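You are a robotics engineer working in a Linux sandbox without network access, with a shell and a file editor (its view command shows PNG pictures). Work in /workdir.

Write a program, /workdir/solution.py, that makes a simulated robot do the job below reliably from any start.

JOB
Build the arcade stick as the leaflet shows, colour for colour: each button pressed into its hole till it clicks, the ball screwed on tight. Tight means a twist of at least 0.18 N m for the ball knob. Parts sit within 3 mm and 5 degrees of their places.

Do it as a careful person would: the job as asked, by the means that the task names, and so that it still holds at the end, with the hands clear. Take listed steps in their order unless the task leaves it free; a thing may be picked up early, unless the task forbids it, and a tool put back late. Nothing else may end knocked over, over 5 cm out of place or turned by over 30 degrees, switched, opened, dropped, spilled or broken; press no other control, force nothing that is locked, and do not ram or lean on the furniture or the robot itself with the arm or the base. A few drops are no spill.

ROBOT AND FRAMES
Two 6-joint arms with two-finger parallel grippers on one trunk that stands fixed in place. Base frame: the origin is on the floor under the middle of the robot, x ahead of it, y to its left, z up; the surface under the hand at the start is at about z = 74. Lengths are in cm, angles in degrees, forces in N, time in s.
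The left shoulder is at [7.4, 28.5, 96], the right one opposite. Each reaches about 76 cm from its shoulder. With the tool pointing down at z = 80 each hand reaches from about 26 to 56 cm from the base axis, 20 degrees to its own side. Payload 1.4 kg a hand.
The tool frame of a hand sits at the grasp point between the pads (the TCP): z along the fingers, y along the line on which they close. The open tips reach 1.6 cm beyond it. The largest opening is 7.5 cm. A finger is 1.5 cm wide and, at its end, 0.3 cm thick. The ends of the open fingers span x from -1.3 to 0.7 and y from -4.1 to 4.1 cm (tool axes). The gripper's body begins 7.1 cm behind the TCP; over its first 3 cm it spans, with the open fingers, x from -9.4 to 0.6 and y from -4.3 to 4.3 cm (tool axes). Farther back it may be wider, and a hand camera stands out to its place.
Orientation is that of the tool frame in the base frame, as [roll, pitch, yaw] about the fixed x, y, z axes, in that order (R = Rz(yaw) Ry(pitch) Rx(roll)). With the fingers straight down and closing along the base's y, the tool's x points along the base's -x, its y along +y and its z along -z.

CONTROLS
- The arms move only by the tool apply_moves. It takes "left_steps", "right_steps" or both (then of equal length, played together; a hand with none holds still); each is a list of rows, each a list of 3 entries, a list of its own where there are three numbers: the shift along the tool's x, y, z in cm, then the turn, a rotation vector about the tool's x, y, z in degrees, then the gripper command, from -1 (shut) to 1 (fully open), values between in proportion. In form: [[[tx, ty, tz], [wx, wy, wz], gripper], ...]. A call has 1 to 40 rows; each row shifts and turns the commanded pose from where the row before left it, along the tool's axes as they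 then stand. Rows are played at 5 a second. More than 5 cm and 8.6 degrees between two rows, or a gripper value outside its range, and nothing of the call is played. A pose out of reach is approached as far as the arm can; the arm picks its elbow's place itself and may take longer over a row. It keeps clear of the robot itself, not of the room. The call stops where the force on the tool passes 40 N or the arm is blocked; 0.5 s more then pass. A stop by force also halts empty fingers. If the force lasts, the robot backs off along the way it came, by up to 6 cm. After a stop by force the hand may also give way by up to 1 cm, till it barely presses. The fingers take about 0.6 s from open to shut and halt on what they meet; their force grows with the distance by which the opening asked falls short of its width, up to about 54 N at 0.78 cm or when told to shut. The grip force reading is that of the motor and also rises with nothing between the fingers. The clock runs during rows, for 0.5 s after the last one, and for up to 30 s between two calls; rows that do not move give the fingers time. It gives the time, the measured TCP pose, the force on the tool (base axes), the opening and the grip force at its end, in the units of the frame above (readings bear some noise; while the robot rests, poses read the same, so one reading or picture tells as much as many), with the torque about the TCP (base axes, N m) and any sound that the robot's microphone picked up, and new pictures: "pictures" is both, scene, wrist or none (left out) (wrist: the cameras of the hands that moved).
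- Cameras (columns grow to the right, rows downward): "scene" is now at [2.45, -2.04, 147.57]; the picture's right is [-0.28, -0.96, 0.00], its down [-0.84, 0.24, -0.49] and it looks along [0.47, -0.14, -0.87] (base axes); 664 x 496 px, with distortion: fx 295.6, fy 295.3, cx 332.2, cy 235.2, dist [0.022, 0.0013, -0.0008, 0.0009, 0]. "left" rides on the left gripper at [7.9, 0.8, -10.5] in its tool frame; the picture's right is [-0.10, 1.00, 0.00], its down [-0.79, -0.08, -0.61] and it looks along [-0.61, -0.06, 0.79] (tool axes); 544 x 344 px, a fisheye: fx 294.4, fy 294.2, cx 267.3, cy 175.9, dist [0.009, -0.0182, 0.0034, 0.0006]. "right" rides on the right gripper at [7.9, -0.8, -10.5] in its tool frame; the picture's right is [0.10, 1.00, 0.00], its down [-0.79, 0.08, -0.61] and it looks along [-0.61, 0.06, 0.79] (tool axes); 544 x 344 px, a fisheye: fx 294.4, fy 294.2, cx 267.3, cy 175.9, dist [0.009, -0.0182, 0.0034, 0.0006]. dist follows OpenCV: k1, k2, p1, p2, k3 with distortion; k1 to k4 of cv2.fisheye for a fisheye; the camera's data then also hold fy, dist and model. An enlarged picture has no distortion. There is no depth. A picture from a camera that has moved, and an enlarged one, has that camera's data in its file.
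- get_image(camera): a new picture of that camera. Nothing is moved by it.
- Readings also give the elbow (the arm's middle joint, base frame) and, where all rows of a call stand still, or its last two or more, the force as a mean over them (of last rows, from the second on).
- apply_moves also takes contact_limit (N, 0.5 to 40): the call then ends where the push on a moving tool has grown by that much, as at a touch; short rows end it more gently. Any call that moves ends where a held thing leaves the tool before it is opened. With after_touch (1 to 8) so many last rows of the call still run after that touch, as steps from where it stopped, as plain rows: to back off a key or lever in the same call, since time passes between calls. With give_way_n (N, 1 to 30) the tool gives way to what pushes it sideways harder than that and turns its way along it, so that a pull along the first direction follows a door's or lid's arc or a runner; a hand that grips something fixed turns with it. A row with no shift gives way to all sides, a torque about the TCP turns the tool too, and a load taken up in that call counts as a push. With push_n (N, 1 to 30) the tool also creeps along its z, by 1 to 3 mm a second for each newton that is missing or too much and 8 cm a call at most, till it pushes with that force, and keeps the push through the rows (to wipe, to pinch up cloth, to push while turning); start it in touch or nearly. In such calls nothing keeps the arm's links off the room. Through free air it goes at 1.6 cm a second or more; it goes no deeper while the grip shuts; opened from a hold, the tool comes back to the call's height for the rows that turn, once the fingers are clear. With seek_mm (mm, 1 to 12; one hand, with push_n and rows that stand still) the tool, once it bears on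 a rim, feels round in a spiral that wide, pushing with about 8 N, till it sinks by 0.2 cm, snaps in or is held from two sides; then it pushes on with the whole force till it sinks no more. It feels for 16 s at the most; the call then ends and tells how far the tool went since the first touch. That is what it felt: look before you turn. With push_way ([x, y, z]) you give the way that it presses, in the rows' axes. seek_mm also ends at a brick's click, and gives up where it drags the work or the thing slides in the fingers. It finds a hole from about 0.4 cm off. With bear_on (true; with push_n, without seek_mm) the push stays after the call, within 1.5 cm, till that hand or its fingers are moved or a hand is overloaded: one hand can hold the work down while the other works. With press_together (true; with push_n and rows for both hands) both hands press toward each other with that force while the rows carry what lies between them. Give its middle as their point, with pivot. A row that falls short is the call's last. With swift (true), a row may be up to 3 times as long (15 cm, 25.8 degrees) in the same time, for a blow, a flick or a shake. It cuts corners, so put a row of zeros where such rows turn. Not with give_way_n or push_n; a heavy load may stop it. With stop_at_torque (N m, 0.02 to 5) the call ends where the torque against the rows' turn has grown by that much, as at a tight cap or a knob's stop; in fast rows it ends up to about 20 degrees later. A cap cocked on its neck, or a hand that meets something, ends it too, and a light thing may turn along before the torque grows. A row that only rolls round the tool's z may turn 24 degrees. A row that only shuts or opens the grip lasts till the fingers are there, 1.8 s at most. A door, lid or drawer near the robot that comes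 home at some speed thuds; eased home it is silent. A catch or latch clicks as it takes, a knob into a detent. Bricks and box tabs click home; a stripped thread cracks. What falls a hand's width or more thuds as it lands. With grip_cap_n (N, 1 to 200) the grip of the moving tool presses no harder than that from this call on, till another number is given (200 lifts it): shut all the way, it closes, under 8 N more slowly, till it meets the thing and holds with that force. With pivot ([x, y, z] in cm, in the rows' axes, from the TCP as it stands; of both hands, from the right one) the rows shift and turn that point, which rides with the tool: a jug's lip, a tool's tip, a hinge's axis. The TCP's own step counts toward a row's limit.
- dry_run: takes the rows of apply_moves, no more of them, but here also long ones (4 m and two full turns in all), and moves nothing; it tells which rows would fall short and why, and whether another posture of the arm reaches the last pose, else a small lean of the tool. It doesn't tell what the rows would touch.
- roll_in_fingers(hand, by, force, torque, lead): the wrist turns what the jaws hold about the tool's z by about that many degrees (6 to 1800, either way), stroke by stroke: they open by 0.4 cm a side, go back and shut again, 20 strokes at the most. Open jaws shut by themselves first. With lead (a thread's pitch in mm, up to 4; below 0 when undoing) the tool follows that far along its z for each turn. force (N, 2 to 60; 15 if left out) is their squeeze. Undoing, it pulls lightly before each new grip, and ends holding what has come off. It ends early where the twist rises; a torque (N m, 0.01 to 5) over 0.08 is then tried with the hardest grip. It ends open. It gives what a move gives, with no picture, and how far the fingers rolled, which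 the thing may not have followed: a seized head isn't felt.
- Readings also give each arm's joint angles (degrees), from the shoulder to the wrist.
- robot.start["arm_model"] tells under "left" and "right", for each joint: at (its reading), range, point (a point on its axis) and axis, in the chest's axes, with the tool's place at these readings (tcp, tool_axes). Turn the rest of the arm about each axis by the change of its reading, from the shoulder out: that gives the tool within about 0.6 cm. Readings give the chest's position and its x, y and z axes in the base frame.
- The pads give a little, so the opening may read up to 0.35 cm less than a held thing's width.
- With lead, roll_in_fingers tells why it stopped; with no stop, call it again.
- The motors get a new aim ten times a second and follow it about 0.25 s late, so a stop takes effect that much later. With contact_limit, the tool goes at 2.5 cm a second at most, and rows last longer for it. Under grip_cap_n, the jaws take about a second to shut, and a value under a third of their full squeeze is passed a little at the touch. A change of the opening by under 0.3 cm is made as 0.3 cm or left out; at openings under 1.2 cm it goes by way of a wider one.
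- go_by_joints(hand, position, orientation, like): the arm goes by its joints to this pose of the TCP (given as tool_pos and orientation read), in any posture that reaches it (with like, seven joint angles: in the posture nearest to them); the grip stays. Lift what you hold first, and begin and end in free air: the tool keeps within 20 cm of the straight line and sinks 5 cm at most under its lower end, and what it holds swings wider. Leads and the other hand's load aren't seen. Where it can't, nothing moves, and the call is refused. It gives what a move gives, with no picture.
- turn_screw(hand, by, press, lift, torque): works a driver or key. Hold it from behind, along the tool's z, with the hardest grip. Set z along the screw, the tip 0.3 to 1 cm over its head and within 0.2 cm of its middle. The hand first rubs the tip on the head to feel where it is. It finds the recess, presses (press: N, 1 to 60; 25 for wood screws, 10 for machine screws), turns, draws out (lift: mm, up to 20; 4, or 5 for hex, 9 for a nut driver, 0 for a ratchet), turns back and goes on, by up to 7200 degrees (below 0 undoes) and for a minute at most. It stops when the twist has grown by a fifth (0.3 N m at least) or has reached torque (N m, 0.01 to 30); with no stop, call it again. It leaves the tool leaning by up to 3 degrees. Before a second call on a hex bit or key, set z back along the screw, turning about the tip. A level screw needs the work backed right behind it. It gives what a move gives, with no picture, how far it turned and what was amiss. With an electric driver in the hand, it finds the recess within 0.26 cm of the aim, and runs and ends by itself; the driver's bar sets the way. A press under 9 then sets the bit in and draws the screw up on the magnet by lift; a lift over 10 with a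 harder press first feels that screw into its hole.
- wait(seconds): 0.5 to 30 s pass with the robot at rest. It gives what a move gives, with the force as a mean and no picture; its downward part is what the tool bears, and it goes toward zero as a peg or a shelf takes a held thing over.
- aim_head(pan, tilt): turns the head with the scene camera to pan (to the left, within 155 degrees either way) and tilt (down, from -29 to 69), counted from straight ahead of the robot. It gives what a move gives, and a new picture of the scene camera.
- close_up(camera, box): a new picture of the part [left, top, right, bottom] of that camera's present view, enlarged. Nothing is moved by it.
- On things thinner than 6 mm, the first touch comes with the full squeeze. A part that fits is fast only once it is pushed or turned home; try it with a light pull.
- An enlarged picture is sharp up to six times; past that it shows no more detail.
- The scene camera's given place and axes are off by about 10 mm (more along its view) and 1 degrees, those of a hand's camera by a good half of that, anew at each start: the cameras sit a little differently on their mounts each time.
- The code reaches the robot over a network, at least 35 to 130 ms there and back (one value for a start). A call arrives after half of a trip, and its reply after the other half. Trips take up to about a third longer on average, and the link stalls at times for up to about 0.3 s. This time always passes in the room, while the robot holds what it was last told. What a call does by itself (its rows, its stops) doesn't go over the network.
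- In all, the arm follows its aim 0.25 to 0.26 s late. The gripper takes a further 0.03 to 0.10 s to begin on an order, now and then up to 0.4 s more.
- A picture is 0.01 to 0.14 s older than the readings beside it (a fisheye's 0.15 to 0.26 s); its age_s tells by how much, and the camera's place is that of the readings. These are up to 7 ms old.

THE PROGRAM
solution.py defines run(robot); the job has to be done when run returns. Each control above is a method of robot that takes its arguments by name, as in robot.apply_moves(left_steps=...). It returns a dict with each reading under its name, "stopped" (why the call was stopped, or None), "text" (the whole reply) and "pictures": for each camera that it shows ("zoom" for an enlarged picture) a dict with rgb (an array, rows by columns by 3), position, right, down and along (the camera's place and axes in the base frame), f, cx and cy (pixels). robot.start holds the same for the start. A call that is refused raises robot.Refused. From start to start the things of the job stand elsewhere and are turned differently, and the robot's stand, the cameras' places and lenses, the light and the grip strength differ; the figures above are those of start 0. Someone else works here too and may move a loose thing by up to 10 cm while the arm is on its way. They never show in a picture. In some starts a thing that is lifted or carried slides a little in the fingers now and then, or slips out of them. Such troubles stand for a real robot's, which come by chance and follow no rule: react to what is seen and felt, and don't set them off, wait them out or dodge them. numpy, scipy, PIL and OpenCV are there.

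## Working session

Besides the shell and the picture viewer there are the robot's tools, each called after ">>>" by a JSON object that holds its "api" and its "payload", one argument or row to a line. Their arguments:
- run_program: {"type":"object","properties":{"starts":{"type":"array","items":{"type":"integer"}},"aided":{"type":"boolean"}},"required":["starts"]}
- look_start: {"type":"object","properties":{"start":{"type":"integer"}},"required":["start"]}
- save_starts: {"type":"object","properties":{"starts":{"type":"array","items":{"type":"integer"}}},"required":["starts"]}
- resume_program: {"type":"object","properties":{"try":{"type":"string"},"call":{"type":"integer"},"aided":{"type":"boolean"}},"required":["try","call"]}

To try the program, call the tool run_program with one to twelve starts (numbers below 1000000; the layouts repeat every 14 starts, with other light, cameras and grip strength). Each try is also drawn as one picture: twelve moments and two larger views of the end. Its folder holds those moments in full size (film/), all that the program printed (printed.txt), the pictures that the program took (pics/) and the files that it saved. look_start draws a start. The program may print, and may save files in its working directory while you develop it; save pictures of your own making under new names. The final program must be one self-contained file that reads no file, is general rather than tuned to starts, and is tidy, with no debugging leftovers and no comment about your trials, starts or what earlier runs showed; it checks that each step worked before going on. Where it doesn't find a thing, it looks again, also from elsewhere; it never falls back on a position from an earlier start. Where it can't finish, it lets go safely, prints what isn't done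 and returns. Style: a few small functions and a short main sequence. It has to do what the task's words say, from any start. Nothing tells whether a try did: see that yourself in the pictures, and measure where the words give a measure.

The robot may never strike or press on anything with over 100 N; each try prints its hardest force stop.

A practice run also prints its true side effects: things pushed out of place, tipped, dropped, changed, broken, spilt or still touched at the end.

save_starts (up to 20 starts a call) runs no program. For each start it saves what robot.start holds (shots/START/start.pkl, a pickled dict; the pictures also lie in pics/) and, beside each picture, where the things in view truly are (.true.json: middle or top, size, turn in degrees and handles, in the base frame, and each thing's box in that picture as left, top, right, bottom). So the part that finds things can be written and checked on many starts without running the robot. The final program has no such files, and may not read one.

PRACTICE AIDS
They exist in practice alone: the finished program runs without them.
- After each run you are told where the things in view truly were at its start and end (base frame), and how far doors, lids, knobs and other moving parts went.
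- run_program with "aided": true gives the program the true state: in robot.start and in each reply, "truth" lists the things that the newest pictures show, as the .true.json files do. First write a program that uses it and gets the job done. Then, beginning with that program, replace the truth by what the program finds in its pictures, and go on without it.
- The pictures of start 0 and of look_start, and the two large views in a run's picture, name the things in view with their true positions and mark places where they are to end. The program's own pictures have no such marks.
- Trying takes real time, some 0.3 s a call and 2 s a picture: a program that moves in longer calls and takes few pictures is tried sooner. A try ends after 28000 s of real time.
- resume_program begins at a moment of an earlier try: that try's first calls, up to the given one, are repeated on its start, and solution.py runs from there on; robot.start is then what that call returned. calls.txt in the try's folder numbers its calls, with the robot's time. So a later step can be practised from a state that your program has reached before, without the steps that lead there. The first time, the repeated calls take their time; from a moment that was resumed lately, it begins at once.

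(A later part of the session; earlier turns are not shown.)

```bash
cd /workdir/dev; cat m4_shape.py m5_scene.py m6_plan.py
```

```text
# ---------------------------------------------------------------- parts in pictures

class Shape:
    """A turned part. Its profile runs counter-clockwise, as (radius, height above its foot)."""

    def __init__(self, name, profile, lying=None):
        corners = np.array(profile, float)
        self.name, self.lying = name, lying
        self.radius, self.height = corners.max(0)
        fine = np.vstack([np.linspace(a, b, int(np.linalg.norm(b - a) / 0.12) + 2)[:-1]
                          for a, b in zip(corners, np.roll(corners, -1, 0))])
        along = unit(np.roll(fine, -1, 0) - fine)
        around = np.array([level(a) for a in range(0, 360, 4)])
        self.skin = fine[:, None, :1] * around + fine[:, None, 1:] * UP
        self.normals = along[:, None, 1:] * around - along[:, None, :1] * UP
        before = np.roll(along, 1, 0)
        self.creases = ((before[:, 0] * along[:, 1] - before[:, 1] * along[:, 0] > 0.4) & (fine[:, 0] > 0.05))[:, None]
        self.tangents = np.cross(UP, around) + 0 * self.skin
        solid = cv2.fillPoly(np.zeros((500, 500), np.uint8), [np.int32(corners * 100 + 20)], 1)
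        solid[:, :20] = solid[:, 20:21]
        self.solid = cv2.erode(solid, np.ones((3, 3)))

    def hidden(self, points, eye):
        path = points[:, None] + np.arange(0.04, 4, 0.06)[:, None] * unit(eye - points)[:, None]
        cells = np.clip(np.array([path[..., 2], np.hypot(path[..., 0], path[..., 1])]) * 100 + 20.5, 0, 499)
        return self.solid[tuple(cells.astype(int))].any(1)

    def outline(self, eye):
        """The points where the surface turns away from the eye or has a crease, and their normals."""
        facing = (self.normals * (eye - self.skin)).sum(2, keepdims=True)
        points, normals = [], []
        for axis in (0, 1):
            other = np.roll(facing, 1, axis)
            edge = (facing * other < 0)[..., 0] & (np.hypot(self.skin[..., 0], self.skin[..., 1]) > 0.05)
            share = abs(facing) / (abs(facing) + abs(other) + 1e-9)
            points.append((self.skin + axis * share * (np.roll(self.skin, 1, 1) - self.skin))[edge])
            normals.append((self.normals + share * (np.roll(self.normals, 1, axis) - self.normals))[edge])
        crease = self.creases & (np.minimum(facing, np.roll(facing, 1, 0))[..., 0] > 0.12 * np.linalg.norm(eye))
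        points.append(self.skin[crease])
        normals.append(np.cross(self.tangents[crease], eye - self.skin[crease]))
        points, normals = np.vstack(points), unit(np.vstack(normals))
        even = np.unique(np.floor(points / 0.1 + 0.37), axis=0, return_index=True)[1]
        seen = even[~self.hidden(points[even], eye)]
        return points[seen], normals[seen]

    def face(self, eye):
        """Points spread over the side that the eye sees."""
        squarely = (self.normals * unit(eye - self.skin)).sum(2) > 0.25
        points = self.skin[squarely & (np.hypot(self.skin[..., 0], self.skin[..., 1]) > 0.4)]
        points = points[::len(points) // 150 + 1]
        return points[~self.hidden(points, eye)]

    def resting(self, spot, heading=None):
        """The pose with its middle over a spot of a surface: standing, or lying toward a heading."""
        if heading is None:
            return pose(spot)
        tilt, height = self.lying
        R = turn(UP * heading) @ turn([0, tilt, 0])
        return pose(spot + UP * height - R[:, 2] * self.height / 2, R)

    def flipped(self, T):
        return T @ pose(UP * self.height, turn([180, 0, 0]))


BUTTON = Shape("button", [(0, 0), (1.26, 0), (1.457, 0.24), (1.457, 2.0), (1.65, 2.0), (1.65, 2.22), (1.518, 2.36),
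                          (1.29, 2.36), (1.29, 2.2), (1.23, 2.2)]
               + [(1.23 * k, 3.0 - 0.32 * k * k) for k in np.linspace(1, 0, 7)], lying=(83.5, 1.6))
SLEEVE = Shape("sleeve", [(0.465, 0), (0.7, 0), (0.7, 2.6), (0.465, 2.6)], lying=(90, 0.7))
WASHER = Shape("washer", [(0.746, 0), (1.9, 0), (1.9, 0.22), (0.746, 0.22)])
BALL = Shape("ball", [(0, 0)] + [(1.75 * np.sin(a), 1.58 - 1.75 * np.cos(a)) for a in np.linspace(0.445, np.pi, 40)])


class Fingertips:
    """The outer edges of the fingers' ends, in the tool's frame."""
    height = 0.0

    def __init__(self, width):
        width += 0.21 * (width > 0.5)  # the pads stand proud of the fingers
        edge = np.array([(0.455 - 0.18 * z, z) for z in np.arange(0, 1.41, 0.05)]
                        + [(0.19, 1.45), (0.176, 1.5), (0.148, 1.56), (0.12, 1.605), (0.08, 1.63)])
        self.points = np.vstack([np.insert(edge * [side, 1] + [side * width / 2, 0], 0, 0.55, 1) for side in (-1, 1)])
        self.along = np.vstack([np.insert(np.gradient(edge, axis=0) * [side, 1], 0, 0, 1) for side in (-1, 1)])

    def outline(self, eye):
        return self.points, unit(np.cross(self.along, eye - self.points))


HUES = {"red": (-25, 11), "orange": (3, 45), "yellow": (33, 70), "green": (85, 165), "blue": (200, 250)}


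def tinted(rgb, colour):
    """Which of these pixels have the colour."""
    hsv = cv2.cvtColor(np.float32(rgb).reshape(1, -1, 3), cv2.COLOR_RGB2HSV).reshape(rgb.shape)
    hue, strength, light = np.moveaxis(hsv, -1, 0)
    if colour == "white":
        return (strength < 0.3) & (light > 40)
    low, high = HUES[colour]
    return ((hue - low) % 360 < high - low) & (strength > 0.36) & (light > 22)


def colour_share(view, shape, T, colour):
    """How much of a part at pose T has the colour, leaving out what glare has bleached."""
    points = apply(T, shape.face(apply(inv(T), view.T[:3, 3])))
    uv = view.pixel(points[view.shows(points)])
    if len(uv) == 0:
        return 0.0
    rgb = sample(view.rgb, uv)
    right = tinted(rgb, colour) & view.inside(uv)
    return right.mean() / max((right | (rgb.min(1) < 140)).mean(), 0.08)


def trace(view, shape, T):
    """The outline of a part at pose T: its points, their pixels and the way across it there."""
    camera = inv(T) @ view.T
    points, normals = shape.outline(camera[:3, 3])
    shown = view.shows(apply(T, points))
    points, normals = points[shown], normals[shown]
    return points, view.pixel(points, camera), unit((normals @ camera[:3, :3])[:, :2])


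def edge_field(rgb, sigma):
    """The direction of the picture's edges, as the cosine and sine of twice their angle."""
    dy, dx = np.gradient(blur(rgb, max(1.0, sigma / 3)), axis=(0, 1))
    xx, yy, xy = (dx * dx).sum(2), (dy * dy).sum(2), (dx * dy).sum(2)
    return blur(np.dstack([xx - yy, 2 * xy]) / (xx + yy + 12)[..., None], sigma)


def search(view, shape, poses, span, depths=(0,), colour=None):
    """Slides each pose, at each depth, across the line of sight by up to `span`; gives the likeliest ones first."""
    sight = poses[0][:3, 3] - view.T[:3, 3]
    side = unit(np.cross(sight, view.T[:3, 1]))
    steps = np.arange(-span, span + 0.01, 0.1)
    shifts = np.array(list(itertools.product(steps, steps, depths))) @ [side, unit(np.cross(sight, side)), unit(sight)]
    field = edge_field(view.rgb, 0.05 * view.f / np.linalg.norm(sight))
    tint = np.float32(tinted(view.rgb, colour)) if colour else None
    found = []
    for T in poses:
        points, _, across = (a[::2] for a in trace(view, shape, T))
        doubled = np.c_[across[:, 0] ** 2 - across[:, 1] ** 2, 2 * across[:, 0] * across[:, 1]]
        uv = view.pixel(apply(T, points) + shifts[:, None])
        score = ((sample(field, uv) * doubled).sum(2) * view.inside(uv)).mean(1)
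        if colour:
            face = apply(T, shape.face(apply(inv(T), view.T[:3, 3]))[::4])
            score += 0.3 * sample(tint, view.pixel(face + shifts[:, None])).mean(1)
        best = score.reshape(-1, len(depths)).argmax(0) * len(depths) + np.arange(len(depths))
        found += [(score[k], shifted(T, shifts[k])) for k in best]
    return [T for _, T in sorted(found, key=lambda pair: -pair[0])]


def find_edges(image, uv, across, reach):
    """Looks `reach` pixels to either side of each pixel for the strongest sharp step of colour."""
    steps = np.arange(-reach - 4.5, reach + 4.6, 0.5)
    line = sample(image, uv[:, None] + steps[:, None] * across[:, None])
    slope, steps = np.linalg.norm(line[:, 4:] - line[:, :-4], axis=2), steps[9:-9]
    far_low, low, top, high, far_high = (slope[:, 7 + k:][:, :len(steps)] for k in (-7, -1, 0, 1, 7))
    peak = (top >= low) & (top >= high) & (top > 7) & (top > 1.8 * np.minimum(far_low, far_high))
    best = np.arange(len(uv)), (peak * top * (1 - 0.6 * (steps / (reach + 0.1)) ** 2)).argmax(1)
    offset = steps + 0.25 * np.clip((high - low) / (2 * top - low - high + 1e-6), -1, 1)
    return uv + offset[best][:, None] * across, peak.any(1)


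def fit_part(view, shape, T, doubt):
    """Moves a part's pose till its outline fits; also tells what share of the outline does."""
    image, middle = blur(view.rgb, 0.8), pose(UP * shape.height / 2)
    per_cm = view.f / np.linalg.norm(T[:3, 3] - view.T[:3, 3])
    x, doubt = np.zeros(6), np.array(doubt, float)

    def moved(x):
        tilt = (x[3:] * doubt[3:]) @ T[:3, :3] * [1, 1, 0]
        return pose(x[:3] * doubt[:3]) @ T @ middle @ pose(R=turn(tilt)) @ inv(middle)

    for reach in np.maximum(per_cm * np.array([0.12, 0.09, 0.06, 0.04]), 2).round():
        points, uv, across = trace(view, shape, moved(x))
        found, good = find_edges(image, uv, across, reach)
        good &= view.inside(uv)

        def misses(x):
            return ((view.pixel(apply(moved(x), points)) - found) * across).sum(1)[good]

        x = least_squares(lambda x: np.r_[soft(misses(x) / (0.15 * reach + 0.1)), x], x, max_nfev=10).x
    return moved(x), (abs(misses(x)) < max(0.8, 0.03 * per_cm)).sum() / len(points)


def best_fit(view, shape, colour, poses, span, depths, doubt):
    """The pose within `span` of one of these (the likeliest first), and the shares of its outline and face that fit."""
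    def distance(T):
        return np.linalg.norm(apply(T, UP * shape.height / 2) - view.T[:3, 3])

    guesses = search(view, shape, poses[:1], span, (0,), colour) + search(view, shape, poses, span, depths, colour)[:10]
    fits = [fit_part(view, shape, T, doubt) for T in guesses]
    T, share = max(fits, key=lambda fit: fit[1] - 0.1 * abs(distance(fit[0]) - distance(poses[0])))
    return T, share, colour_share(view, shape, T, colour)


def see(view, shape, colour, poses, span, depths=(0,), doubt=(0.4, 0.4, 0.4, 2, 2, 2)):
    """The pose of a part that is about at one of these poses, or None."""
    T, share, tint = best_fit(view, shape, colour, poses, span, depths, doubt)
    least_share, least_tint = (0.47, 0.7) if colour == "white" else (0.55, 0.3)
    return T if share > (least_share if tint > least_tint else 1 if shape is BUTTON else 0.8) else None


# ---------------------------------------------------------------- the head's camera

BUTTON_COLOURS = ("red", "yellow", "green", "white")
BOARD_MIDDLE, BOARD_HALF = np.array([-0.8, 0.0]), np.array([16.0, 27.5])


class Part:
    def __init__(self, shape, colour, T):
        self.shape, self.colour, self.T = shape, colour, T

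    def __str__(self):
        return f"{self.colour} {self.shape.name}"

    @property
    def middle(self):
        return apply(self.T, UP * self.shape.height / 2)

    @property
    def likenesses(self):
        """The poses that look the same: sleeve and washer have no top or bottom."""
        return [self.T, self.shape.flipped(self.T)] if self.shape in (SLEEVE, WASHER) else [self.T]


def floor_z(point):
    """The height of what lies under a point: the case, the board or the table."""
    if (abs(point[:2]) < CASE_HALF).all():
        return 0.0
    return BOARD_Z if (abs(point[:2] - BOARD_MIDDLE) < BOARD_HALF + 0.5).all() else TABLE_Z


def grounded(view, uv, height):
    """Where the thing at this pixel is, if it is that high above what it rests on."""
    for z in (0.0, BOARD_Z, TABLE_Z):
        point = view.on_plane(uv, z + height)
        if floor_z(point) >= z:
            return point


def grid(xs, ys, step):
    return np.stack(np.meshgrid(np.arange(*xs, step), np.arange(*ys, step), 0.0, indexing="ij"), -1)[:, :, 0]


def best_match(image, templates):
    """The score, the index and the corner of the template (with its mask) that matches best."""
    found = []
    for index, (template, mask) in enumerate(templates):
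        match = np.nan_to_num(cv2.matchTemplate(image, template, cv2.TM_CCOEFF_NORMED, mask=np.uint8(mask)), posinf=0)
        found.append((match.max(), index, np.unravel_index(match.argmax(), match.shape)))
    return max(found)


class Head:
    """The scene camera. It is used while the arms are parked."""

    def __init__(self, robot):
        self.robot, self.to_case = robot, None
        self.aims = itertools.cycle(((0, 50), (-20, 45), (20, 45), (0, 60)))
        self.turn()

    def turn(self):
        pan, tilt = next(self.aims)
        self.lens = self.robot.aim_head(pan=pan, tilt=tilt)["pictures"]["scene"]

    def find_case(self, filled):
        """Finds the case where it last was or, failing that, anywhere; gives a close view of it."""
        for attempt in range(self.to_case is None, 6):
            if attempt > 1:
                self.turn()
            if attempt:
                self.to_case = inv(self.guess_case(filled))
            view = self.look(np.zeros(3), 11)
            if attempt:
                swing_to_panel(view, 2.25, filled)
            if fit_panel(view, (3, 3)) > 400 - 22 * filled:
                self.to_case = view.T @ inv(camera_pose(self.lens))
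                return view
        raise Trouble("the case was not found")

    def guess_case(self, filled):
        """About where the case is, in the base frame."""
        view = View(self.robot.get_image(camera="scene")["pictures"]["scene"])
        table, window = grid((25, 100), (-55, 55), 0.3) + UP * (74 - TABLE_Z), grid((-15, 15), (-15, 15), 0.3)
        turns = turn(np.outer(np.arange(-45, 46, 3), UP))
        panels = [panel_colours(window @ R, filled) for R in turns]
        _, index, corner = best_match(sample(view.rgb, view.pixel(table)), [(blur(c, 0.8), m) for c, m in panels])
        return pose(table[corner] - window[0, 0], turns[index])

    def look(self, point, half_angle):
        T = self.to_case @ camera_pose(self.lens)
        view = enlarge(self.robot, "scene", self.lens, apply(inv(T), point), half_angle)
        view.T = T
        return view

    def read_leaflet(self):
        """The buttons' colours, hole by hole, from the drawing that shows the stick from above."""
        window, scales = grid((-4.5, 4.5), (-6, 6), 0.07), np.arange(0.3, 0.41, 0.015)
        drawings = []
        for scale in scales:
            points = window / scale
            disc = np.linalg.norm(points[..., None, :] - HOLES, axis=-1).min(-1) < 1.5
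            paper = (abs(points[..., :2]) > CASE_HALF + [0.4, 0]).any(-1)
            drawings.append((np.float32(disc | paper), (abs(points[..., :2]) < CASE_HALF + [2, 0.8]).all(-1)))
        sheet = np.array([(0.3, 0, 0.92), (0, 1, 0), (0, 0, 0)]) * [[1.1], [1], [1]]
        for half_angle in (12, 18, 28):
            middle = np.array([24.5, -13.0, -2.5])
            view = self.look(middle, half_angle)
            flat = sample(view.rgb, view.pixel(middle + grid((-half_angle, half_angle), (-1.5 * half_angle, 1.5 * half_angle), 0.07) @ sheet))
            score, index, corner = best_match(flat.max(2), drawings)
            spots = np.int32(corner + (HOLES * scales[index] - window[0, 0])[:, :2] / 0.07)
            shares = np.array([[tinted(flat[r - 3:r + 4, c - 3:c + 4], colour).mean() for colour in BUTTON_COLOURS]
                               for r, c in spots])
            if score > 0.6 and (shares.max(1) > 0.7).all():
                return [BUTTON_COLOURS[k] for k in shares.argmax(1)]
        raise Trouble("the leaflet could not be read")


def survey(eye):
    """The colour and rough place of every blob on the table that could be a part."""
    view, step = eye.look(np.array([-18.0, 0, TABLE_Z]), 34), 0.15
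    uv = view.pixel(grid((-48, 16), (-52, 52), step) + UP * (TABLE_Z + 2))
    rgb, blobs = blur(sample(view.rgb, uv), 0.7), []
    around = cv2.medianBlur(np.uint8(rgb.mean(2)), 81)
    for colour in BUTTON_COLOURS + ("blue", "orange"):
        mask = tinted(rgb, colour) & view.inside(uv)
        if colour in ("white", "orange"):
            mask &= (rgb.min(2) if colour == "white" else rgb.max(2)) > np.minimum(1.3 * around, 240)
        disc = cv2.getStructuringElement(cv2.MORPH_ELLIPSE, {"white": (9, 9), "orange": (4, 10)}.get(colour, (4, 4)))
        mask = np.float32(cv2.morphologyEx(np.uint8(mask), cv2.MORPH_OPEN, disc))
        density = blur(mask, 1.0 / step)
        peaks = (density > (0.1 if colour == "blue" else 0.22)) & (density == cv2.dilate(density, np.ones((25, 25))))
        peaks &= blur(mask, 2.5 / step) < 0.5
        blobs += [(colour, grounded(view, pixel, 1.8)) for pixel in uv[peaks]]
    return blobs


def inspect(eye, shape, colour, point):
    """The loose part near this point, seen from close up, or None."""
    view, spot = eye.look(point, 9), np.r_[point[:2], floor_z(point)]
    poses = [shape.resting(spot)] + [shape.resting(spot, a) for a in range(0, 360, 15) if shape.lying]
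    T = see(view, shape, colour, poses, 1.2, doubt=(0.2, 0.2, 0.2, 0.2, 0.2, 8))
    if T is None:
        return None
    middle = Part(shape, colour, T).middle
    height = shape.height / 2 + 0.8 * (shape is WASHER) if abs(T[2, 2]) > 0.9 else shape.lying[1]
    return Part(shape, colour, shifted(T, grounded(view, view.pixel(middle), height) - middle))


# ---------------------------------------------------------------- planning

# Per part: the height at which it is held, and how far beyond the TCP that is.
HOLDS = {BUTTON: (2.1, 0.9), SLEEVE: (1.4, 1.2), WASHER: (0.1, 1.15), BALL: (1.58, 0.6)}
# Per part, the height of its foot: where it meets its seat, where it is let go and where it ends.
LEVELS = {BUTTON: (0.0, -0.8, -2.0), SLEEVE: (3.5, 1.2, -0.1), WASHER: (3.5, 1.2, 0.0), BALL: (3.5, 3.1, 2.5)}
SHORTFALLS = {BUTTON: 0.15, SLEEVE: 0.7, WASHER: 0.8, BALL: 0.2}  # how much higher it may be let go if it sticks
PUSHES = {BUTTON: 5.0, SLEEVE: 3.0, WASHER: 2.5, BALL: 2.5}  # N, the most that is used to get it there
PICK_ROOM, SEAT_ROOM = 1.7, 0.6  # by how much the fingers open wider than a part
LEANS = np.arange(-180, 180, 4)
SPINS = pose(R=turn(np.outer(np.arange(-180, 180, 7.5), UP)))
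DICE = np.random.default_rng(0)
SIGHT_LINE = np.vstack([np.linspace((7.9, 0.8 * y, -10.5), (2.6, 1.2 * y, -3.3), 5) for y in (-1, 1)])
FIXTURES = [(*STICK[:2], 0.5, 3.5), (-6.8, 18, 0.8, BOARD_Z + 0.9), (-6.8, -18, 0.8, BOARD_Z + 0.9)]
STOPOVERS = ([(-6.3, y) for y in (-10, -5, 0, 5, 10)] + [(-13.3, y) for y in range(-24, 25, 6)]
             + [(x, y) for x in (-20, -26, -32) for y in range(-24, 25, 6)])


def clearance(points, posts):
    """How far these points are from table, board, case, leaflet and posts (x, y, radius, top)."""
    def box(middle, half, top):
        gaps = np.concatenate([abs(points[..., :2] - middle) - half, points[..., 2:] - top], -1)
        return np.linalg.norm(np.maximum(gaps, 0), axis=-1) + np.minimum(gaps.max(-1), 0)

    x, y, z = np.moveaxis(points, -1, 0)
    gaps = [z - TABLE_Z, 20 - x, box(0, CASE_HALF, 0), box(BOARD_MIDDLE, BOARD_HALF, BOARD_Z)]
    return np.min(gaps + [np.maximum(np.hypot(x - a, y - b) - radius, z - top) for a, b, radius, top in posts], 0)


def awkwardness(arm, tools, width, posts):
    """How poor each of these poses of the tool is for this arm; infinite where it can't be used."""
    q = arm.joints(tools)
    slack = np.minimum(leeway(q), leeway(arm.joints(shifted(tools, 4 * UP))) + 1)
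    usable = (slack > 0) & (tools[..., 2, 2] < 0.1)
    tools, q = tools[usable], q[usable]
    points = apply(forward(q), hand_points(width))
    x, _, z = np.moveaxis(points + arm.shoulder[:3, 3], -1, 0)
    gap = np.min([clearance(apply(tools, np.vstack([hand_points(width), SIGHT_LINE])), posts).min(-1),
                  np.maximum(x - TRUNK_FRONT, z - TRUNK_TOP).min(-1),
                  np.linalg.norm(points[..., :2], axis=-1).min(-1) - SHOULDER_ROOM], 0)
    costs = np.full(slack.shape, np.inf)
    costs[usable] = (np.where(gap > -0.15, 0.4 / np.maximum(gap, 0.012), np.inf) + 5 / np.maximum(slack[usable] - 3, 0.15)
                     + (q[:, 4] / 70) ** 2 + (q[:, 5] / 110) ** 2 + 1 + tools[:, 2, 2])
    return costs


def best_spin(arm, T, hold, width, posts):
    """The pose T of a turned part, spun about its axis as suits the hand that has it in this hold."""
    costs = awkwardness(arm, T @ SPINS @ inv(hold), width, posts)
    if np.isinf(costs.min()):
        raise Trouble(f"the {arm.side} hand has no room there")
    return T @ SPINS[costs.argmin()]


def free_spots(posts):
    """Where a part may be put down for a new grip, the roomiest first."""
    spots = [np.array([x, y, floor_z(np.array([x, y]))]) for x, y in STOPOVERS]
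    room = [min(np.hypot(spot[0] - x, spot[1] - y) - radius for x, y, radius, _ in posts) for spot in spots]
    return [spots[k] for k in np.argsort(room)[::-1] if room[k] > (2.2 if spots[k][2] == 0 else 3.5)]


def first_leg(arms, part, seat, stops, posts, whim):
    """The easiest way of a part to its seat, with new grips at these stops where they help.

    Gives its cost and, for its first leg, the arm, the part's pose in the tool's frame,
    its pose at the start and that at the stop, which is None for the seat.
    """
    shape, starts = part.shape, part.likenesses
    height, depth = HOLDS[shape]
    holds = [inv(tool_pose(UP * height, 0, lean, depth)) for lean in LEANS]
    grasps = SPINS @ np.linalg.inv(holds)[:, None]
    places = [shifted(pose(seat), UP * LEVELS[shape][1]), *stops, *starts]
    rooms = [SEAT_ROOM] + [PICK_ROOM] * (len(places) - 1)
    costs = np.array([[awkwardness(arm, T @ grasps, 2 * shape.radius + room, posts).min(1)
                       for T, room in zip(places, rooms)] for arm in arms])
    flatness = np.maximum(abs(LEANS) - 28, 0) / 7 if shape is WASHER else np.maximum(abs(LEANS) - 40, 0) / 10
    costs[:, 0] += np.where(flatness < 2.7, flatness ** 2, np.inf)  # the more it leans, the less the camera sees
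    legs = 4 + costs[:, :, None] + costs[:, None, :-len(starts)]  # by arm, from, to, lean
    to_go = np.r_[0, np.full(len(stops), np.inf)]
    for _ in range(3):
        to_go = np.minimum(to_go, (legs.min((0, 3))[:-len(starts)] + to_go).min(1))
    totals = legs[:, -len(starts):] + to_go[:, None] + DICE.uniform(0, whim, (len(arms), 1, 1, len(LEANS)))
    arm, start, stop, lean = np.unravel_index(totals.argmin(), totals.shape)
    return totals.min(), arms[arm], holds[lean], starts[start], places[stop] if stop else None


def plan(arms, parts, seat, posts, whim):
    """The first leg for the part that is easiest to bring; `whim` lets other ways have a chance."""
    shape, spots = parts[0].shape, free_spots(posts)
    standing = [shape.resting(spot) for spot in spots if shape is not WASHER]
    lying = [shape.resting(spot, a) for spot in spots[:8] for a in range(0, 360, 45) if shape.lying and spot[2] < 0]
    for stops, enough in (([], 13), (standing, 26), (standing + lying, np.inf)):
        ways = [first_leg(arms, part, seat, stops, apart_from(part, posts), whim) + (part,) for part in parts]
        cost, *leg = min(ways, key=lambda way: way[0])
        if cost < enough:
            return leg
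    raise Trouble(f"no hand can bring the {parts[0]} to its place")


def apart_from(part, posts):
    return [post for post in posts if np.linalg.norm(post[:2] - part.middle[:2]) > 1.4]
```

```bash
cd /workdir/dev; cat m7_hand.py m8_job.py
```

```text
# ---------------------------------------------------------------- using a hand's camera

def calibrate(arm):
    """Learns from pictures of the panel where the hand's camera truly is."""
    toward = heading_of(-arm.base[:3, 3])
    for swing, lean, distance in ((0, 25, 30), (-35, 25, 26), (0, 15, 42), (35, 25, 26), (30, 45, 20),
                                  (0, 45, 17), (-30, 45, 20), (0, 40, 42)):
        T = tool_pose(np.zeros(3), toward + swing, lean)
        sight = turn(UP * (toward + swing)) @ turn([0, 70 - lean, 0])[:, 0]
        poses = [shifted(T, -d * sight - (T @ arm.mount)[:3, 3]) for d in range(distance, 60)]
        reachable = [q for q in arm.joints(np.array(poses)) if leeway(q) > 6]
        if reachable:
            arm.play(reachable[:1])
            view = arm.look(np.zeros(3), 32 if distance < 40 else 22)
            swing_to_panel(view, 5.25 if arm.sightings else 12)
            if fit_panel(view) > 300:
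                arm.learn(view)
    if len(arm.sightings) < 4:
        raise Trouble(f"the {arm.side} hand's camera did not find the case")


def find_fingers(arm):
    """Learns where the fingertips are in the camera's view, with the table behind them."""
    for heading in (0, 20, -20):
        arm.play([backward(tool_pose(np.array([26.0, 0, -4]), heading, 0))])
        T = np.eye(4)
        for width, span, depths in ((0, 1.5, (0,)), (6, 0, np.arange(-2, 2, 0.1))):
            arm.set_grip(width)
            view = arm.look(apply(arm.tool, UP * 1.2), 17)
            view.T, tips = arm.mount, Fingertips(arm.width)
            T, share = fit_part(view, tips, search(view, tips, [T], span, depths)[0], (0.2, 0.2, 0.2, 0.3, 0.3, 0.3))
        if share > 0.7:
            arm.mount = inv(T) @ arm.mount
            return
    raise Trouble(f"the {arm.side} fingertips were not seen")


def find_panel(arm, point):
    """Corrects the arm's pose by the panel's marks about a point; tells whether they were found."""
    view = arm.look(point, 32)
    believed = view.T
    slide_to_panel(view, 1.2)
    found = fit_panel(view, (0.4, 1.0), (8, 5, 3, 2.5)) > 80 and np.linalg.norm(to_vector(view.T @ inv(believed))[3:]) < 2.5
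    if found:
        arm.offset = view.T @ inv(believed) @ arm.offset
    return found


def find_part(arm, part, span):
    """Corrects the arm's pose by the sight of a part."""
    view = arm.look(part.middle, 17)
    T = see(view, part.shape, part.colour, [part.T], span, np.linspace(-span, span, 7) * 0.8, (0.4, 0.4, 0.4, 0.5, 0.5, 8))
    if T is None:
        raise Trouble(f"the {part} is not where it was")
    arm.offset = part.T @ inv(T) @ arm.offset


def find_hold(arm, part):
    """Measures how the part sits in the fingers; tells whether that is about as was thought."""
    shape = part.shape
    view = arm.look(apply(arm.tool @ arm.hold, UP * shape.height / 2), 14)
    view.jaws, pinch = (arm.tool, arm.width), pose(UP * HOLDS[shape][1])
    tilts = itertools.product((0, -8, 8, -16, 16) if shape is not BALL else (0,), (0, -7, 7) if shape is WASHER else (0,))
    turns = [turn([0, pitch, 0]) @ turn(roll * np.cross([0, 1, 0], arm.hold[:3, 2])) for pitch, roll in tilts]
    guesses = arm.tool @ pinch @ pose(R=np.array(turns)) @ inv(pinch) @ arm.hold
    T = see(view, shape, part.colour, guesses, 0.7, np.linspace(-0.6, 0.6, 5), (0.4,) * 3 + (0.1 if shape is BALL else 4,) * 3)
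    if T is None or (abs(apply(inv(arm.tool @ pinch) @ T, UP * HOLDS[shape][0])) > (1.0, 0.3, 1.0)).any():
        raise Trouble(f"the {part} is not properly in the fingers")
    change, arm.hold = to_vector(inv(arm.tool @ arm.hold) @ T), inv(arm.tool) @ T
    return np.linalg.norm(change[:3]) < 0.7 and np.linalg.norm(change[3:]) < 6


# ---------------------------------------------------------------- handling parts

def pick(arm, part, hold, posts):
    """Takes a part so that it has this pose in the tool's frame."""
    width = 2 * part.shape.radius
    part.T = best_spin(arm, part.T, hold, width + PICK_ROOM, posts)
    grasp = part.T @ inv(hold)
    arm.set_grip(width + PICK_ROOM)
    arm.travel(shifted(grasp, 4 * UP))
    find_part(arm, part, 1.5)
    arm.move(shifted(grasp, 0.5 * UP))
    arm.settle(grasp, 0.25)
    find_part(arm, part, 0.5)
    arm.settle(grasp, (0.2, 0.2, 0.15))
    hold = inv(arm.tool) @ part.T
    arm.set_grip(0, grip_cap_n=25)
    if abs(arm.width + 0.15 - width) > 0.3:
        arm.set_grip(width + PICK_ROOM)
        raise Trouble(f"the fingers missed the {part}")
    arm.hold = shifted(hold, (0, -apply(hold, UP * HOLDS[part.shape][0])[1], 0))


def feel_down(arm, goal, push, widest):
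    """Lowers the held part's foot to a goal; tells by how much it fell short.

    Where the part catches, the hand bears straight down with up to `push` and then stirs, up to `widest`.
    """
    aim, slack, error = arm.sent, arm.sent - arm.q, goal - (arm.tool @ arm.hold)[:3, 3]
    lead = load = radius = 0.0
    for _ in range(60):
        down = np.clip(0.6 - lead, 0, max(0.25, -lead))
        aim = arm.nudged(aim, np.r_[np.clip(0.7 * error[:2], -0.2, 0.2) * (error[2] < -0.35), -down])
        stirs = [arm.nudged(aim, radius * level(a)) - aim for a in range(0, 720, 60) if radius] + [np.zeros(6)]
        arm.play(aim + wind_up(arm.q, -load * UP) + stirs + FRICTION * np.sign(stirs))
        before, error = error, goal - (arm.tool @ arm.hold)[:3, 3]
        lead += down - (error[2] - before[2])
        if lead < 0.55:
            load, radius = max(load - 0.5, 0), 0.0
        elif load < push:
            load += 0.5
        else:
            radius += 0.04
        if error[2] > -0.1 or radius > widest:
            break
    arm.play([arm.q + slack])
    return -error[2]


def release(arm, width):
    arm.set_grip(width)
    arm.hold = None
    arm.move(shifted(arm.tool, 3 * UP))


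def put_down(arm, part, T):
    """Sets the held part down at a pose, by feel."""
    arm.travel(shifted(T @ inv(arm.hold), 1.5 * UP))
    arm.settle(shifted(T @ inv(arm.hold), UP), 0.3)
    feel_down(arm, T[:3, 3] - 1.5 * UP, 1.5, 0)
    release(arm, 2 * part.shape.radius + PICK_ROOM)


def line_up(arm, part, seat, posts):
    """Brings the held part just over its seat; gives the pose to lower it to, or None if it slid meanwhile."""
    mouth, deep, _ = LEVELS[part.shape]
    T = best_spin(arm, pose(seat + UP * deep), arm.hold, 2 * part.shape.radius + SEAT_ROOM, posts)
    hover = max(mouth + 2 - deep, 3.5 - (T @ inv(arm.hold) @ arm.mount)[2, 3])
    arm.travel(shifted(T @ inv(arm.hold), UP * hover))
    if not find_panel(arm, seat + UP * mouth):
        raise Trouble("the case is not where it was")
    if not find_hold(arm, part):
        return None
    over = shifted(T @ inv(arm.hold), UP * (mouth + 0.8 - deep))
    arm.move(shifted(over, 0.3 * UP))
    arm.settle(over, (0.15, 0.15, 0.3))
    if arm.camera[2, 3] > 2.5:
        find_panel(arm, seat + UP * mouth)
    if not find_hold(arm, part):
        return None
    arm.settle(over, (0.2, 0.2, 0.4))
    return T


def insert(arm, part, seat, posts):
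    """Puts the held part into its hole or onto the shaft."""
    arm.offset = np.eye(4)
    for _ in range(6):
        T = line_up(arm, part, seat, posts)
        if T is not None and feel_down(arm, T[:3, 3], PUSHES[part.shape], 0.3) < SHORTFALLS[part.shape]:
            release(arm, 2 * part.shape.radius + SEAT_ROOM)
            return
    raise Trouble(f"the {part} would not go in")


def press(arms, hole, posts):
    """Presses a button with the shut fingers, harder and harder till it clicks."""
    tip = pose((-0.45, 0, -1.6))
    tools = np.array([tool_pose(hole + UP, a, lean) @ tip for a in range(-90, 90, 5) for lean in range(0, 70, 2)])
    costs = np.array([awkwardness(arm, tools, 0, posts) + 4 * tools[:, 2, 2] for arm in arms])
    if np.isinf(costs.min()):
        raise Trouble("no hand can press the button")
    arm, T = arms[costs.min(1).argmin()], tools[costs.min(0).argmin()]
    arm.set_grip(0, grip_cap_n=200)
    arm.travel(shifted(T, UP * max(1.5, 3.5 - (T @ arm.mount)[2, 3])))
    if not find_panel(arm, hole):
        raise Trouble("the case is not where it was")
    arm.move(shifted(T, 0.4 * UP))
    arm.settle(shifted(T, 0.2 * UP), (0.2, 0.2, 0.3))
    q = arm.joints(T) + arm.sent - arm.q
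    resting = q + wind_up(q, -5 * UP)
    arm.play([resting] * 2, pace=2)
    for force in range(15, 28, 3):
        arm.play([q + wind_up(q, -force * UP), resting], pace=4.9)
        if "snap" in arm.sounds:
            break
    arm.play([q], pace=2)


LIGHT_GRIP, FIRM_GRIP = 25, 36  # N; the pads slip on the ball before the thread can come to harm
DRAG, TIGHT = 0.15, 0.3  # N m, as read: the most that a free ball takes, the least that a tight one does


def widest_stroke(arms, posts):
    """The arm and the tool's poses for the longest clockwise turn of the ball."""
    strokes = []
    for arm, lean in itertools.product(arms, range(24, 57, 4)):
        tools = np.array([tool_pose(STICK + UP * 4.1, a, lean, HOLDS[BALL][1]) for a in range(120, -121, -5)])
        usable = np.flatnonzero(awkwardness(arm, tools, 4.8, posts) < 4.5)
        for run in np.split(usable, np.flatnonzero(np.diff(usable) > 1) + 1):
            spare = max(len(run) - 19, 0) // 2
            strokes.append((min(len(run), 19) - lean / 8, arm, tools[run[spare:spare + 19]]))
    _, arm, tools = max(strokes, key=lambda stroke: stroke[0])
    if len(tools) < 3:
        raise Trouble("no hand can turn the ball")
    return arm, tools


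def twist(arm, tools, grip):
    """Grips the ball, turns it through these poses and lets go; gives the torque that it took at the end."""
    slack = arm.sent - arm.q
    try:
        arm.set_grip(0, grip_cap_n=grip)
        if abs(arm.width - 3.3) > 0.3:
            raise Trouble("the fingers missed the ball")
        arm.play(arm.joints(shifted(tools, -0.5 * UP)) + slack, pace=4)
        loaded = arm.twist
    finally:
        arm.set_grip(4.8)
    return loaded - arm.twist


def screw(arms, ball, posts):
    """Turns the ball in long strokes while it is free, and in short, firm ones till it is tight."""
    arm, tools = widest_stroke(arms, posts)
    tools = shifted(tools, ball.middle + UP * (HOLDS[BALL][0] - BALL.height / 2 - 4.1) - STICK)
    arm.set_grip(4.8)
    arm.travel(shifted(tools[0], 3 * UP))
    find_part(arm, ball, 1.2)
    arm.move(tools[0])
    free, tight = False, 0
    for count in range(10 * 72 // (len(tools) - 1)):
        arm.settle(tools[0], 0.25)
        if count % 4 == 0 or not free:
            find_part(arm, ball, 0.5)
            arm.settle(tools[0], 0.25)
        stroke = tools if free else tools[:7]
        torque = twist(arm, stroke[1:], LIGHT_GRIP if free else FIRM_GRIP)
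        free, tight = torque < DRAG, tight + 1 if torque > TIGHT and not free else 0
        if tight == 2:
            return
        arm.move(*stroke[::-1])
    raise Trouble("the ball did not get tight")
# ---------------------------------------------------------------- the job

def attempt(step, *arguments):
    """Tells whether a step worked."""
    try:
        step(*arguments)
    except Trouble as trouble:
        print(f"Setback: {trouble}.")
        return False
    return True


class Job:
    def __init__(self, robot):
        self.arms = [Arm(robot, side) for side in ("left", "right")]
        for arm in self.arms:
            arm.play([arm.parking])
        self.head, self.fitted, self.posts = Head(robot), [], FIXTURES

    def step_back(self):
        """Parks the arms and finds the case anew; gives a close view of it."""
        for arm in self.arms:
            if not any(attempt(arm.park) for _ in range(3)):
                raise Trouble(f"the {arm.side} arm is stuck")
        view = self.head.find_case(min(len(self.fitted), len(HOLES)))
        case = inv(self.head.to_case)
        for arm in self.arms:
            arm.base = inv(pose(case[:3, 3], turn(UP * heading_of(case[:3, 0])))) @ arm.shoulder
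        return view

    def prepare(self):
        """Gets to know the hands; gives the buttons' colours."""
        self.step_back()
        colours = self.head.read_leaflet()
        for arm in self.arms:
            calibrate(arm)
            find_fingers(arm)
            arm.park()
        return colours

    def find(self, shape, colour):
        """The loose parts of this kind. Notes what stands in the hands' way."""
        for eye in (self.head, *self.arms):
            blobs = [(tint, point) for tint, point in survey(eye)
                     if all(np.linalg.norm((point - part.middle)[:2]) > 2.4 for part in self.fitted)]
            if eye is self.head:
                self.posts = (FIXTURES + [(*point[:2], 1.9, point[2] + 1.4) for _, point in blobs]
                              + [(*part.middle[:2], radius, top) for part in self.fitted[:len(HOLES)]
                                 for radius, top in ((1.6, 0.25), (1.2, 0.75))])
            parts = [inspect(eye, shape, colour, point) for tint, point in blobs if tint == colour]
            if any(parts):
                return [part for part in parts if part]
        self.head.turn()
        raise Trouble(f"no loose {colour} {shape.name} is in sight")

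    def seated(self, shape, colour, seat):
        """The part as it sits in its hole or on the shaft, or None."""
        view, (_, deep, home) = self.step_back(), LEVELS[shape]
        poses = [pose(seat + UP * z) for z in np.arange(home, deep + SHORTFALLS[shape] + 0.15, 0.1)]
        T, share, tint = best_fit(view, shape, colour, poses, 0, (0,), (0.03, 0.03, 0.3, 1, 1, 1))
        return Part(shape, colour, T) if share > 0.52 or tint > 0.6 else None

    def carry(self, shape, colour, seat, failures):
        """Carries a part to its seat, or a stage nearer. If that fails, it puts the part back."""
        parts = self.find(shape, colour)
        arm, hold, T, stop, part = plan(self.arms, parts, seat, self.posts, whim=2 * max(failures - 1, 0))
        part, posts = Part(shape, colour, T), apart_from(part, self.posts)
        pick(arm, part, hold, posts)
        offset = arm.offset
        try:
            if stop is None:
                insert(arm, part, seat, posts)
            else:
                put_down(arm, part, best_spin(arm, stop, arm.hold, 2 * shape.radius + PICK_ROOM, posts))
        except Trouble:
            if arm.width > shape.radius:
                arm.offset = offset
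                if not attempt(put_down, arm, part, part.T):
                    release(arm, OPEN)
            raise

    def bring(self, shape, colour, seat):
        """Gets a part into its hole or onto the shaft."""
        failures = 0
        for _ in range(14):
            part = self.seated(shape, colour, seat)
            if part:
                return part
            failures += not attempt(self.carry, shape, colour, seat, failures)
        raise Trouble(f"the {colour} {shape.name} could not be fitted")

    def fit_button(self, colour, hole):
        for arm in self.arms:
            arm.sounds = ""
        for _ in range(4):
            part = self.bring(BUTTON, colour, hole)
            if any("snap" in arm.sounds for arm in self.arms):
                self.fitted.append(part)
                return
            attempt(press, self.arms, hole, self.posts)
        raise Trouble(f"the {part} did not click")

    def slip_on(self, shape, colour):
        part = self.bring(shape, colour, STICK)
        if part.T[2, 3] > LEVELS[shape][2] + 0.25:
            raise Trouble(f"the {part} did not go all the way down")
        self.fitted.append(part)

    def fit_ball(self, colour):
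        tight = False
        for _ in range(8):
            ball = self.bring(BALL, colour, STICK)
            if tight and ball.T[2, 3] < LEVELS[BALL][2] + 0.25:
                self.fitted.append(ball)
                return
            tight = attempt(screw, self.arms, ball, self.posts)
        raise Trouble("the ball could not be screwed tight")


def run(robot):
    job = Job(robot)
    try:
        for colour, hole in zip(job.prepare(), HOLES):
            job.fit_button(colour, hole)
        job.slip_on(SLEEVE, "blue")
        job.slip_on(WASHER, "orange")
        job.bring(SLEEVE, "blue", STICK)  # in case the washer has drawn it off
        job.fit_ball("blue")
        print("The arcade stick is built.")
    except Trouble as trouble:
        print(f"Not finished: {trouble}. Fitted so far: {', '.join(map(str, job.fitted)) or 'nothing'}.")
        for arm in job.arms:
            attempt(arm.park)
```

```bash
cd /workdir/dev; cat dbg.py full.py ed.py; cat ov2.py fp.py fp2.py
```

```text
# ---- debugging
import pickle,traceback,time,builtins,os
np.set_printoptions(precision=2,suppress=True,linewidth=220)
LOG=[];_f=None;G={'n':0,'t':0,'C':None,'last':None}
def say(*a):
    global _f
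    if _f is None: _f=open('dbg.txt','w')
    builtins.print(*a,file=_f,flush=True)
def print(*a):
    say('>>>',*a,*G.pop('pr',[]))
    if not str(a[0]).startswith('Setback'): builtins.print(*a)
def keep(tag,view=None,**kw):
    if view is not None:
        kw.update(rgb=view.rgb.astype(np.uint8),f=view.f,centre=view.centre,T=view.T.copy(),jaws=view.jaws)
    LOG.append(tag)
    pickle.dump(dict(tag=tag,**kw),open(f'k{len(LOG):03d}_{tag}.pkl','wb'));return len(LOG)
def notes(r): return [l for l in r['text'].split('\n') if not l.startswith(('left_','right_','left joints','right joints','chest','head','t:'))]
class Spy:
    def __init__(s,r): s.r=r;s.start=r.start;s.Refused=r.Refused
    def __getattr__(s,name):
        def f(**kw):
            r=getattr(s.r,name)(**kw);G['n']+=1;G['t']=r.get('t',G['t'])
            if 'truth' in r: G['last']=r['truth']
            if name not in('get_image','aim_head','close_up'):
                n=[l[:200] for l in notes(r) if not l.startswith('stops so far')]
                if n: say('   !!',G['n'],name,n)
            return r
        return f
def true(name,near):
    if not G['last'] or G['C'] is None: return ''
    c=[t for t in G['last'] if 'case' in t['name']]
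    if c: G['C']=pose(np.r_[c[0]['centre'][:2],80],turn(UP*(c[0]['yaw']+90)))
    L=[(apply(inv(G['C']),t['centre']),t.get('tilt'),t.get('yaw')) for t in G['last'] if name in t['name']]
    return min(L,key=lambda t:np.linalg.norm(t[0]-near)) if L else ''
def wrap(name,before=None,after=None,owner=None):
    f=getattr(owner,name) if owner else globals()[name]
    def g(*a,**k):
        if before: before(*a,**k)
        r=f(*a,**k)
        if after: after(r,*a,**k)
        return r
    setattr(owner,name,g) if owner else globals().__setitem__(name,g)
def st(a): return f'tool {a.tool[:3,3]} dq {a.sent-a.q} F {a.reply[a.side+"_force"]} w {a.width} {a.reply[a.side+"_grasp_force"]}'
def _see(r,view,shape,colour,poses,span,depths,doubt):
    T,share,tint=r;m=apply(T,UP*shape.height/2);import sys;who=sys._getframe(2).f_code.co_name
    if who=='see':
        who=sys._getframe(3).f_code.co_name;ok=share>((.47 if colour=='white' else 0.55) if tint>(0.7 if colour=='white' else 0.3) else 1 if shape is BUTTON else .8)
    else: ok=share>.52 or tint>.6
    n=keep(who,view,P=T,shape=shape.name,colour=colour,poses=poses,a=(span,depths,doubt),k={})
    say(f'    k{n} {who} {colour} {shape.name}','OK' if ok else 'none',f'{share:.2f} {tint:.2f}',m,'d',m-apply(poses[0],UP*shape.height/2),f'tilt {angle(T[:3,2],UP):.1f}',true(shape.name,m))
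wrap('best_fit',after=_see)
def _fp0(view,*a): G['T']=view.T
def _fp(r,view,*a):
    import sys;who=sys._getframe(2).f_code.co_name;n=keep(who,view) if who=='find_panel' or r<300 else 0
    if who!='calibrate' or r<320: say(f'    k{n} {who} marks',r,'cam z',round(view.T[2,3],1),to_vector(view.T@inv(G['T'])) if who=='find_case' else '')
wrap('fit_panel',before=_fp0,after=_fp)
wrap('find_panel',after=lambda r,a,p:say('      offset',apply(a.offset,p)-p,to_vector(a.offset)[3:]))
wrap('survey',after=lambda r,eye:say('    survey',*[f'{c[0]}({p[0]:.0f},{p[1]:.0f})' for c,p in r]))
wrap('plan',after=lambda r,*a,**k:say('  plan',r[0].side,'lean',round(angle(inv(r[1])[:3,2],-UP)),'from',r[2][:3,3],'to',None if r[3] is None else (r[3][:3,3],r[3][:3,2])))
wrap('pick',after=lambda r,a,*x:say('    picked',st(a)))
_feel=feel_down
def feel_down(a,goal,*x):
    G['fd']=(goal,[],a.borne);r='EXC'
    try:
        r=_feel(a,goal,*x);return r
    finally:
        say('    feel',r if r=='EXC' else round(r,2),len(G['fd'][1]),'foot',(a.tool@a.hold)[:3,3]-goal,'|',*G['fd'][1][:-1]);G['fd']=None
def _s0(*a): G['nudges']=0
def _s1(r,a,T,tol):
    if G['nudges']>7: say('      settle',G['nudges'],T[:3,3]-a.tool[:3,3])
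wrap('settle',before=_s0,after=_s1,owner=Arm)
def _wu(r,q,f): G['force']=-f[2]
wrap('wind_up',after=_wu)
def _pl(r,a,path,*x,**k):
    G['nudges']=G.get('nudges',0)+1;F=G.pop('force',0)
    if G.get('fd'):
        e=(a.tool@a.hold)[:3,3]-G['fd'][0];G['fd'][1].append(f'{e[2]:.1f}{"w" if len(path)>1 else ""}({10*np.hypot(*e[:2]):.1f}'+(f',{F:g}:{a.borne-G["fd"][2]:.0f})' if F else ')'))
    elif F: G.setdefault('pr',[]).append(f'{F:.0f}:{a.borne:.0f}{apply(a.tool,(.45,0,1.6)).round(1)}');G['pa']=a
    if k.get('pace')==4: G['sk']=f'{a.twist} {st(a)}'
wrap('play',after=_pl,owner=Arm)
def _pr(r,arms,hole,posts): say('  press',G['pa'].side,round(angle(G['pa'].tool[:3,2],-UP)),hole,*G.pop('pr'))
wrap('press',after=_pr)
wrap('twist',after=lambda r,a,t,g:say(f'    stroke {r:.2f}',len(t),g,G['sk']))
wrap('widest_stroke',after=lambda r,*a:say('  stroke',r[0].side,len(r[1]),round(angle(r[1][0][:3,2],-UP))))
def _ck(j,shape,colour,seat):
    say(f'== {colour} {shape.name} {seat} call {G["n"]} t {G["t"]} wall {time.time()-G["w"]:.0f}')
    skip=('robot','reply','lens','aims')
    pickle.dump(dict(n=G['n'],C=G['C'],arms=[{k:v for k,v in vars(a).items() if k not in skip} for a in j.arms],to_case=j.head.to_case,
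        lens={k:v for k,v in j.head.lens.items()},fitted=[(p.shape.name,p.colour,p.T) for p in j.fitted],posts=j.posts,colours=G['colours']),open(f'ck{G["n"]}.pkl','wb'))
wrap('bring',before=_ck,owner=Job)
def _pp(r,j):
    G['colours']=r;say('leaflet',r,'case',inv(j.head.to_case)[:3,3])
    for a in j.arms: say(' ',a.side,len(a.sightings),a.errors[:6])
wrap('prepare',after=_pp,owner=Job)
def resume(robot,f):
    d=pickle.load(open('/workdir/runs/'+f,'rb'));j=Job.__new__(Job);j.arms=[];G.update(n=d['n'],C=d['C'],colours=d['colours'])
    for v in d['arms']:
        a=Arm.__new__(Arm);a.aim_known=True;a.__dict__.update(v);a.aim=v.get('aim',forward(a.sent));a.robot=robot;a.lens=robot.get_image(camera=a.side)['pictures'][a.side];a.read(robot.wait(seconds=.5));j.arms.append(a)
    h=j.head=Head.__new__(Head);h.robot=robot;h.to_case=d['to_case'];h.lens=d['lens'];h.aims=itertools.cycle(((-20,45),(20,45),(0,60),(0,50)))
    j.fitted=[Part(globals()[n.upper()],c,T) for n,c,T in d['fitted']];j.posts=d['posts'];return j
def rest_of(j,upto=11):
    steps=[lambda c=c,h=h:j.fit_button(c,h) for c,h in zip(G['colours'],HOLES)]+[lambda:j.slip_on(SLEEVE,'blue'),lambda:j.slip_on(WASHER,'orange'),lambda:j.fit_ball('blue')]
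    for s in steps[len(j.fitted):upto]: s()
    print('done')
main=run
def run(robot):
    G['w']=time.time();c=[t for t in robot.start.get('truth',[]) if 'case' in t['name']]
    if c: G['C']=pose(np.r_[c[0]['centre'][:2],80],turn(UP*(c[0]['yaw']+90)))
    try: main(Spy(robot))
    except Exception: print(traceback.format_exc())
    say('end call',G['n'],'t',G['t'],'wall',round(time.time()-G['w']))

def sub(f,a,b):
    s=open(f).read();assert s.count(a)==1,(f,a,s.count(a));open(f,'w').write(s.replace(a,b))
def fun(f,name,new,indent=''):
    """replace a whole def"""
    import re
    s=open(f).read();m=re.search(r'^%sdef %s\(.*?(?=\n\n%s^%s(?:def |class |@|#|[A-Z_]+[ ,])|\n\n\n|\Z)'%(indent,name,'' if indent else r'\n',indent),s,re.S|re.M);assert m,name
    end=m.end()
    open(f,'w').write(s[:m.start()]+new.strip('\n')+('\n' if s[end:].strip()=='' and not s[end:].startswith('\n') else '')+s[end:])
import sys,pickle,cv2,numpy as np
from reg import *
from mont import mont
ims=[]
for f in sys.argv[4:]:
    d=pickle.load(open(glob.glob('/workdir/runs/'+f+'*')[0],'rb'));v=mkview(d);im=np.ascontiguousarray(d['rgb'][:,:,::-1])
    if 'P' in d:
        _,uv,_=trace(v,globals()[d['shape'].upper()],d['P'])
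        for p in uv[::2]: cv2.circle(im,tuple(np.int32(p*16)),12,(255,0,255),-1,cv2.LINE_AA,4)
    if im.shape[0]==544: im=np.ascontiguousarray(im[::-1,::-1])
    cv2.putText(im,f,(3,20),0,0.6,(0,255,255),2);ims.append(im)
mont(ims,sys.argv[1],int(sys.argv[2]),float(sys.argv[3]))
from core import *
import glob,pickle,sys
from mont import mont
np.set_printoptions(precision=2,suppress=True,linewidth=200)
def mk(f):
    d=pickle.load(open(glob.glob('/workdir/runs/'+f+'*')[0],'rb'));v=View.__new__(View);v.rgb=d['rgb'].astype(np.float32);v.f=d['f'];v.centre=d['centre'];v.size=np.array(v.rgb.shape[1::-1]);v.T=d['T'];v.jaws=d.get('jaws');return v
def draw(v):
    im=cv2.resize(v.rgb.astype(np.uint8)[:,:,::-1],None,fx=2,fy=2,interpolation=cv2.INTER_CUBIC)
    for u in v.pixel(MARKS[0]): cv2.circle(im,tuple(np.int32(u*2+.5)),1,(255,0,255),-1)
    p,f,a=find_marks(v,mark_maps(v),v.T,2.5)
    for u in f: cv2.circle(im,tuple(np.int32(u*2+.5)),2,(0,255,0),-1)
    return np.ascontiguousarray(im[::-1,::-1])
if __name__=='__main__':
  ims=[]
  for f,p,d,r in (('025_start0/k115',STICK+3.5*UP,(.19,-.04,0),(-.68,.16,-5.02)),('025_start4/k092',HOLES[7],(.78,.13,-.33),(-.83,-1.8,-1.29))):
    v=mk(f);ims.append(draw(v)[500:1000]);O=pose(p+d)@pose(R=turn(r))@pose(-p);v.T=B=inv(O)@v.T
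    ims.append(draw(v)[500:1000])
    print('direct',fit_panel(v,(.4,1),(8,5,3,2.5)),to_vector(v.T@inv(B)));v.T=B
    slide_to_panel(v,1.2);print('slide',to_vector(v.T@inv(B)))
  mont(ims,'/tmp/a.png',2,.7)
from reg import *
import multiprocessing as mp
def recs(pats):
  for pat in pats:
    for run in sorted(glob.glob('/workdir/runs/'+pat)):
        L=open(run+'/dbg.txt').read().split('\n')
        for i,l in enumerate(L):
            m=re.match(r'\s+k(\d+) find_panel marks (\d+)',l)
            if m: yield glob.glob(f'{run}/k{int(m[1]):03d}_*.pkl')[0],int(m[2]),L[i+1]
def one(r):
    f,n,l=r;v=mkview(pickle.load(open(f,'rb')));T0=v.T.copy();out=[]
    rng=np.random.default_rng(abs(hash(f))%1000)
    p=v.on_plane(v.size/2,0);p=np.r_[np.clip(p[:2],-8,8),0]
    for s in (0,.4,.8):
        v.T=pose(p+rng.uniform(-s,s,3)*[1,1,.4])@pose(R=turn(rng.normal(0,s*.6,3)))@pose(-p)@T0
        slide_to_panel(v,1.2);k=fit_panel(v,(.4,1),(8,5,3,2.5))
        out.append((k,np.linalg.norm(apply(v.T@inv(T0),p)-p)))
    return f,n,out
if __name__=='__main__':
    R=[r for r in recs(sys.argv[1].split(',')) if r[1]<int(sys.argv[2])]
    with mp.Pool(2) as p: R=p.map(one,R,2)
    print(len(R))
    for f,n,o in R:
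        if max(e for k,e in o)>.12 or min(k for k,e in o)<120: print(f[14:],n,[(k,round(float(e),2)) for k,e in o])
```

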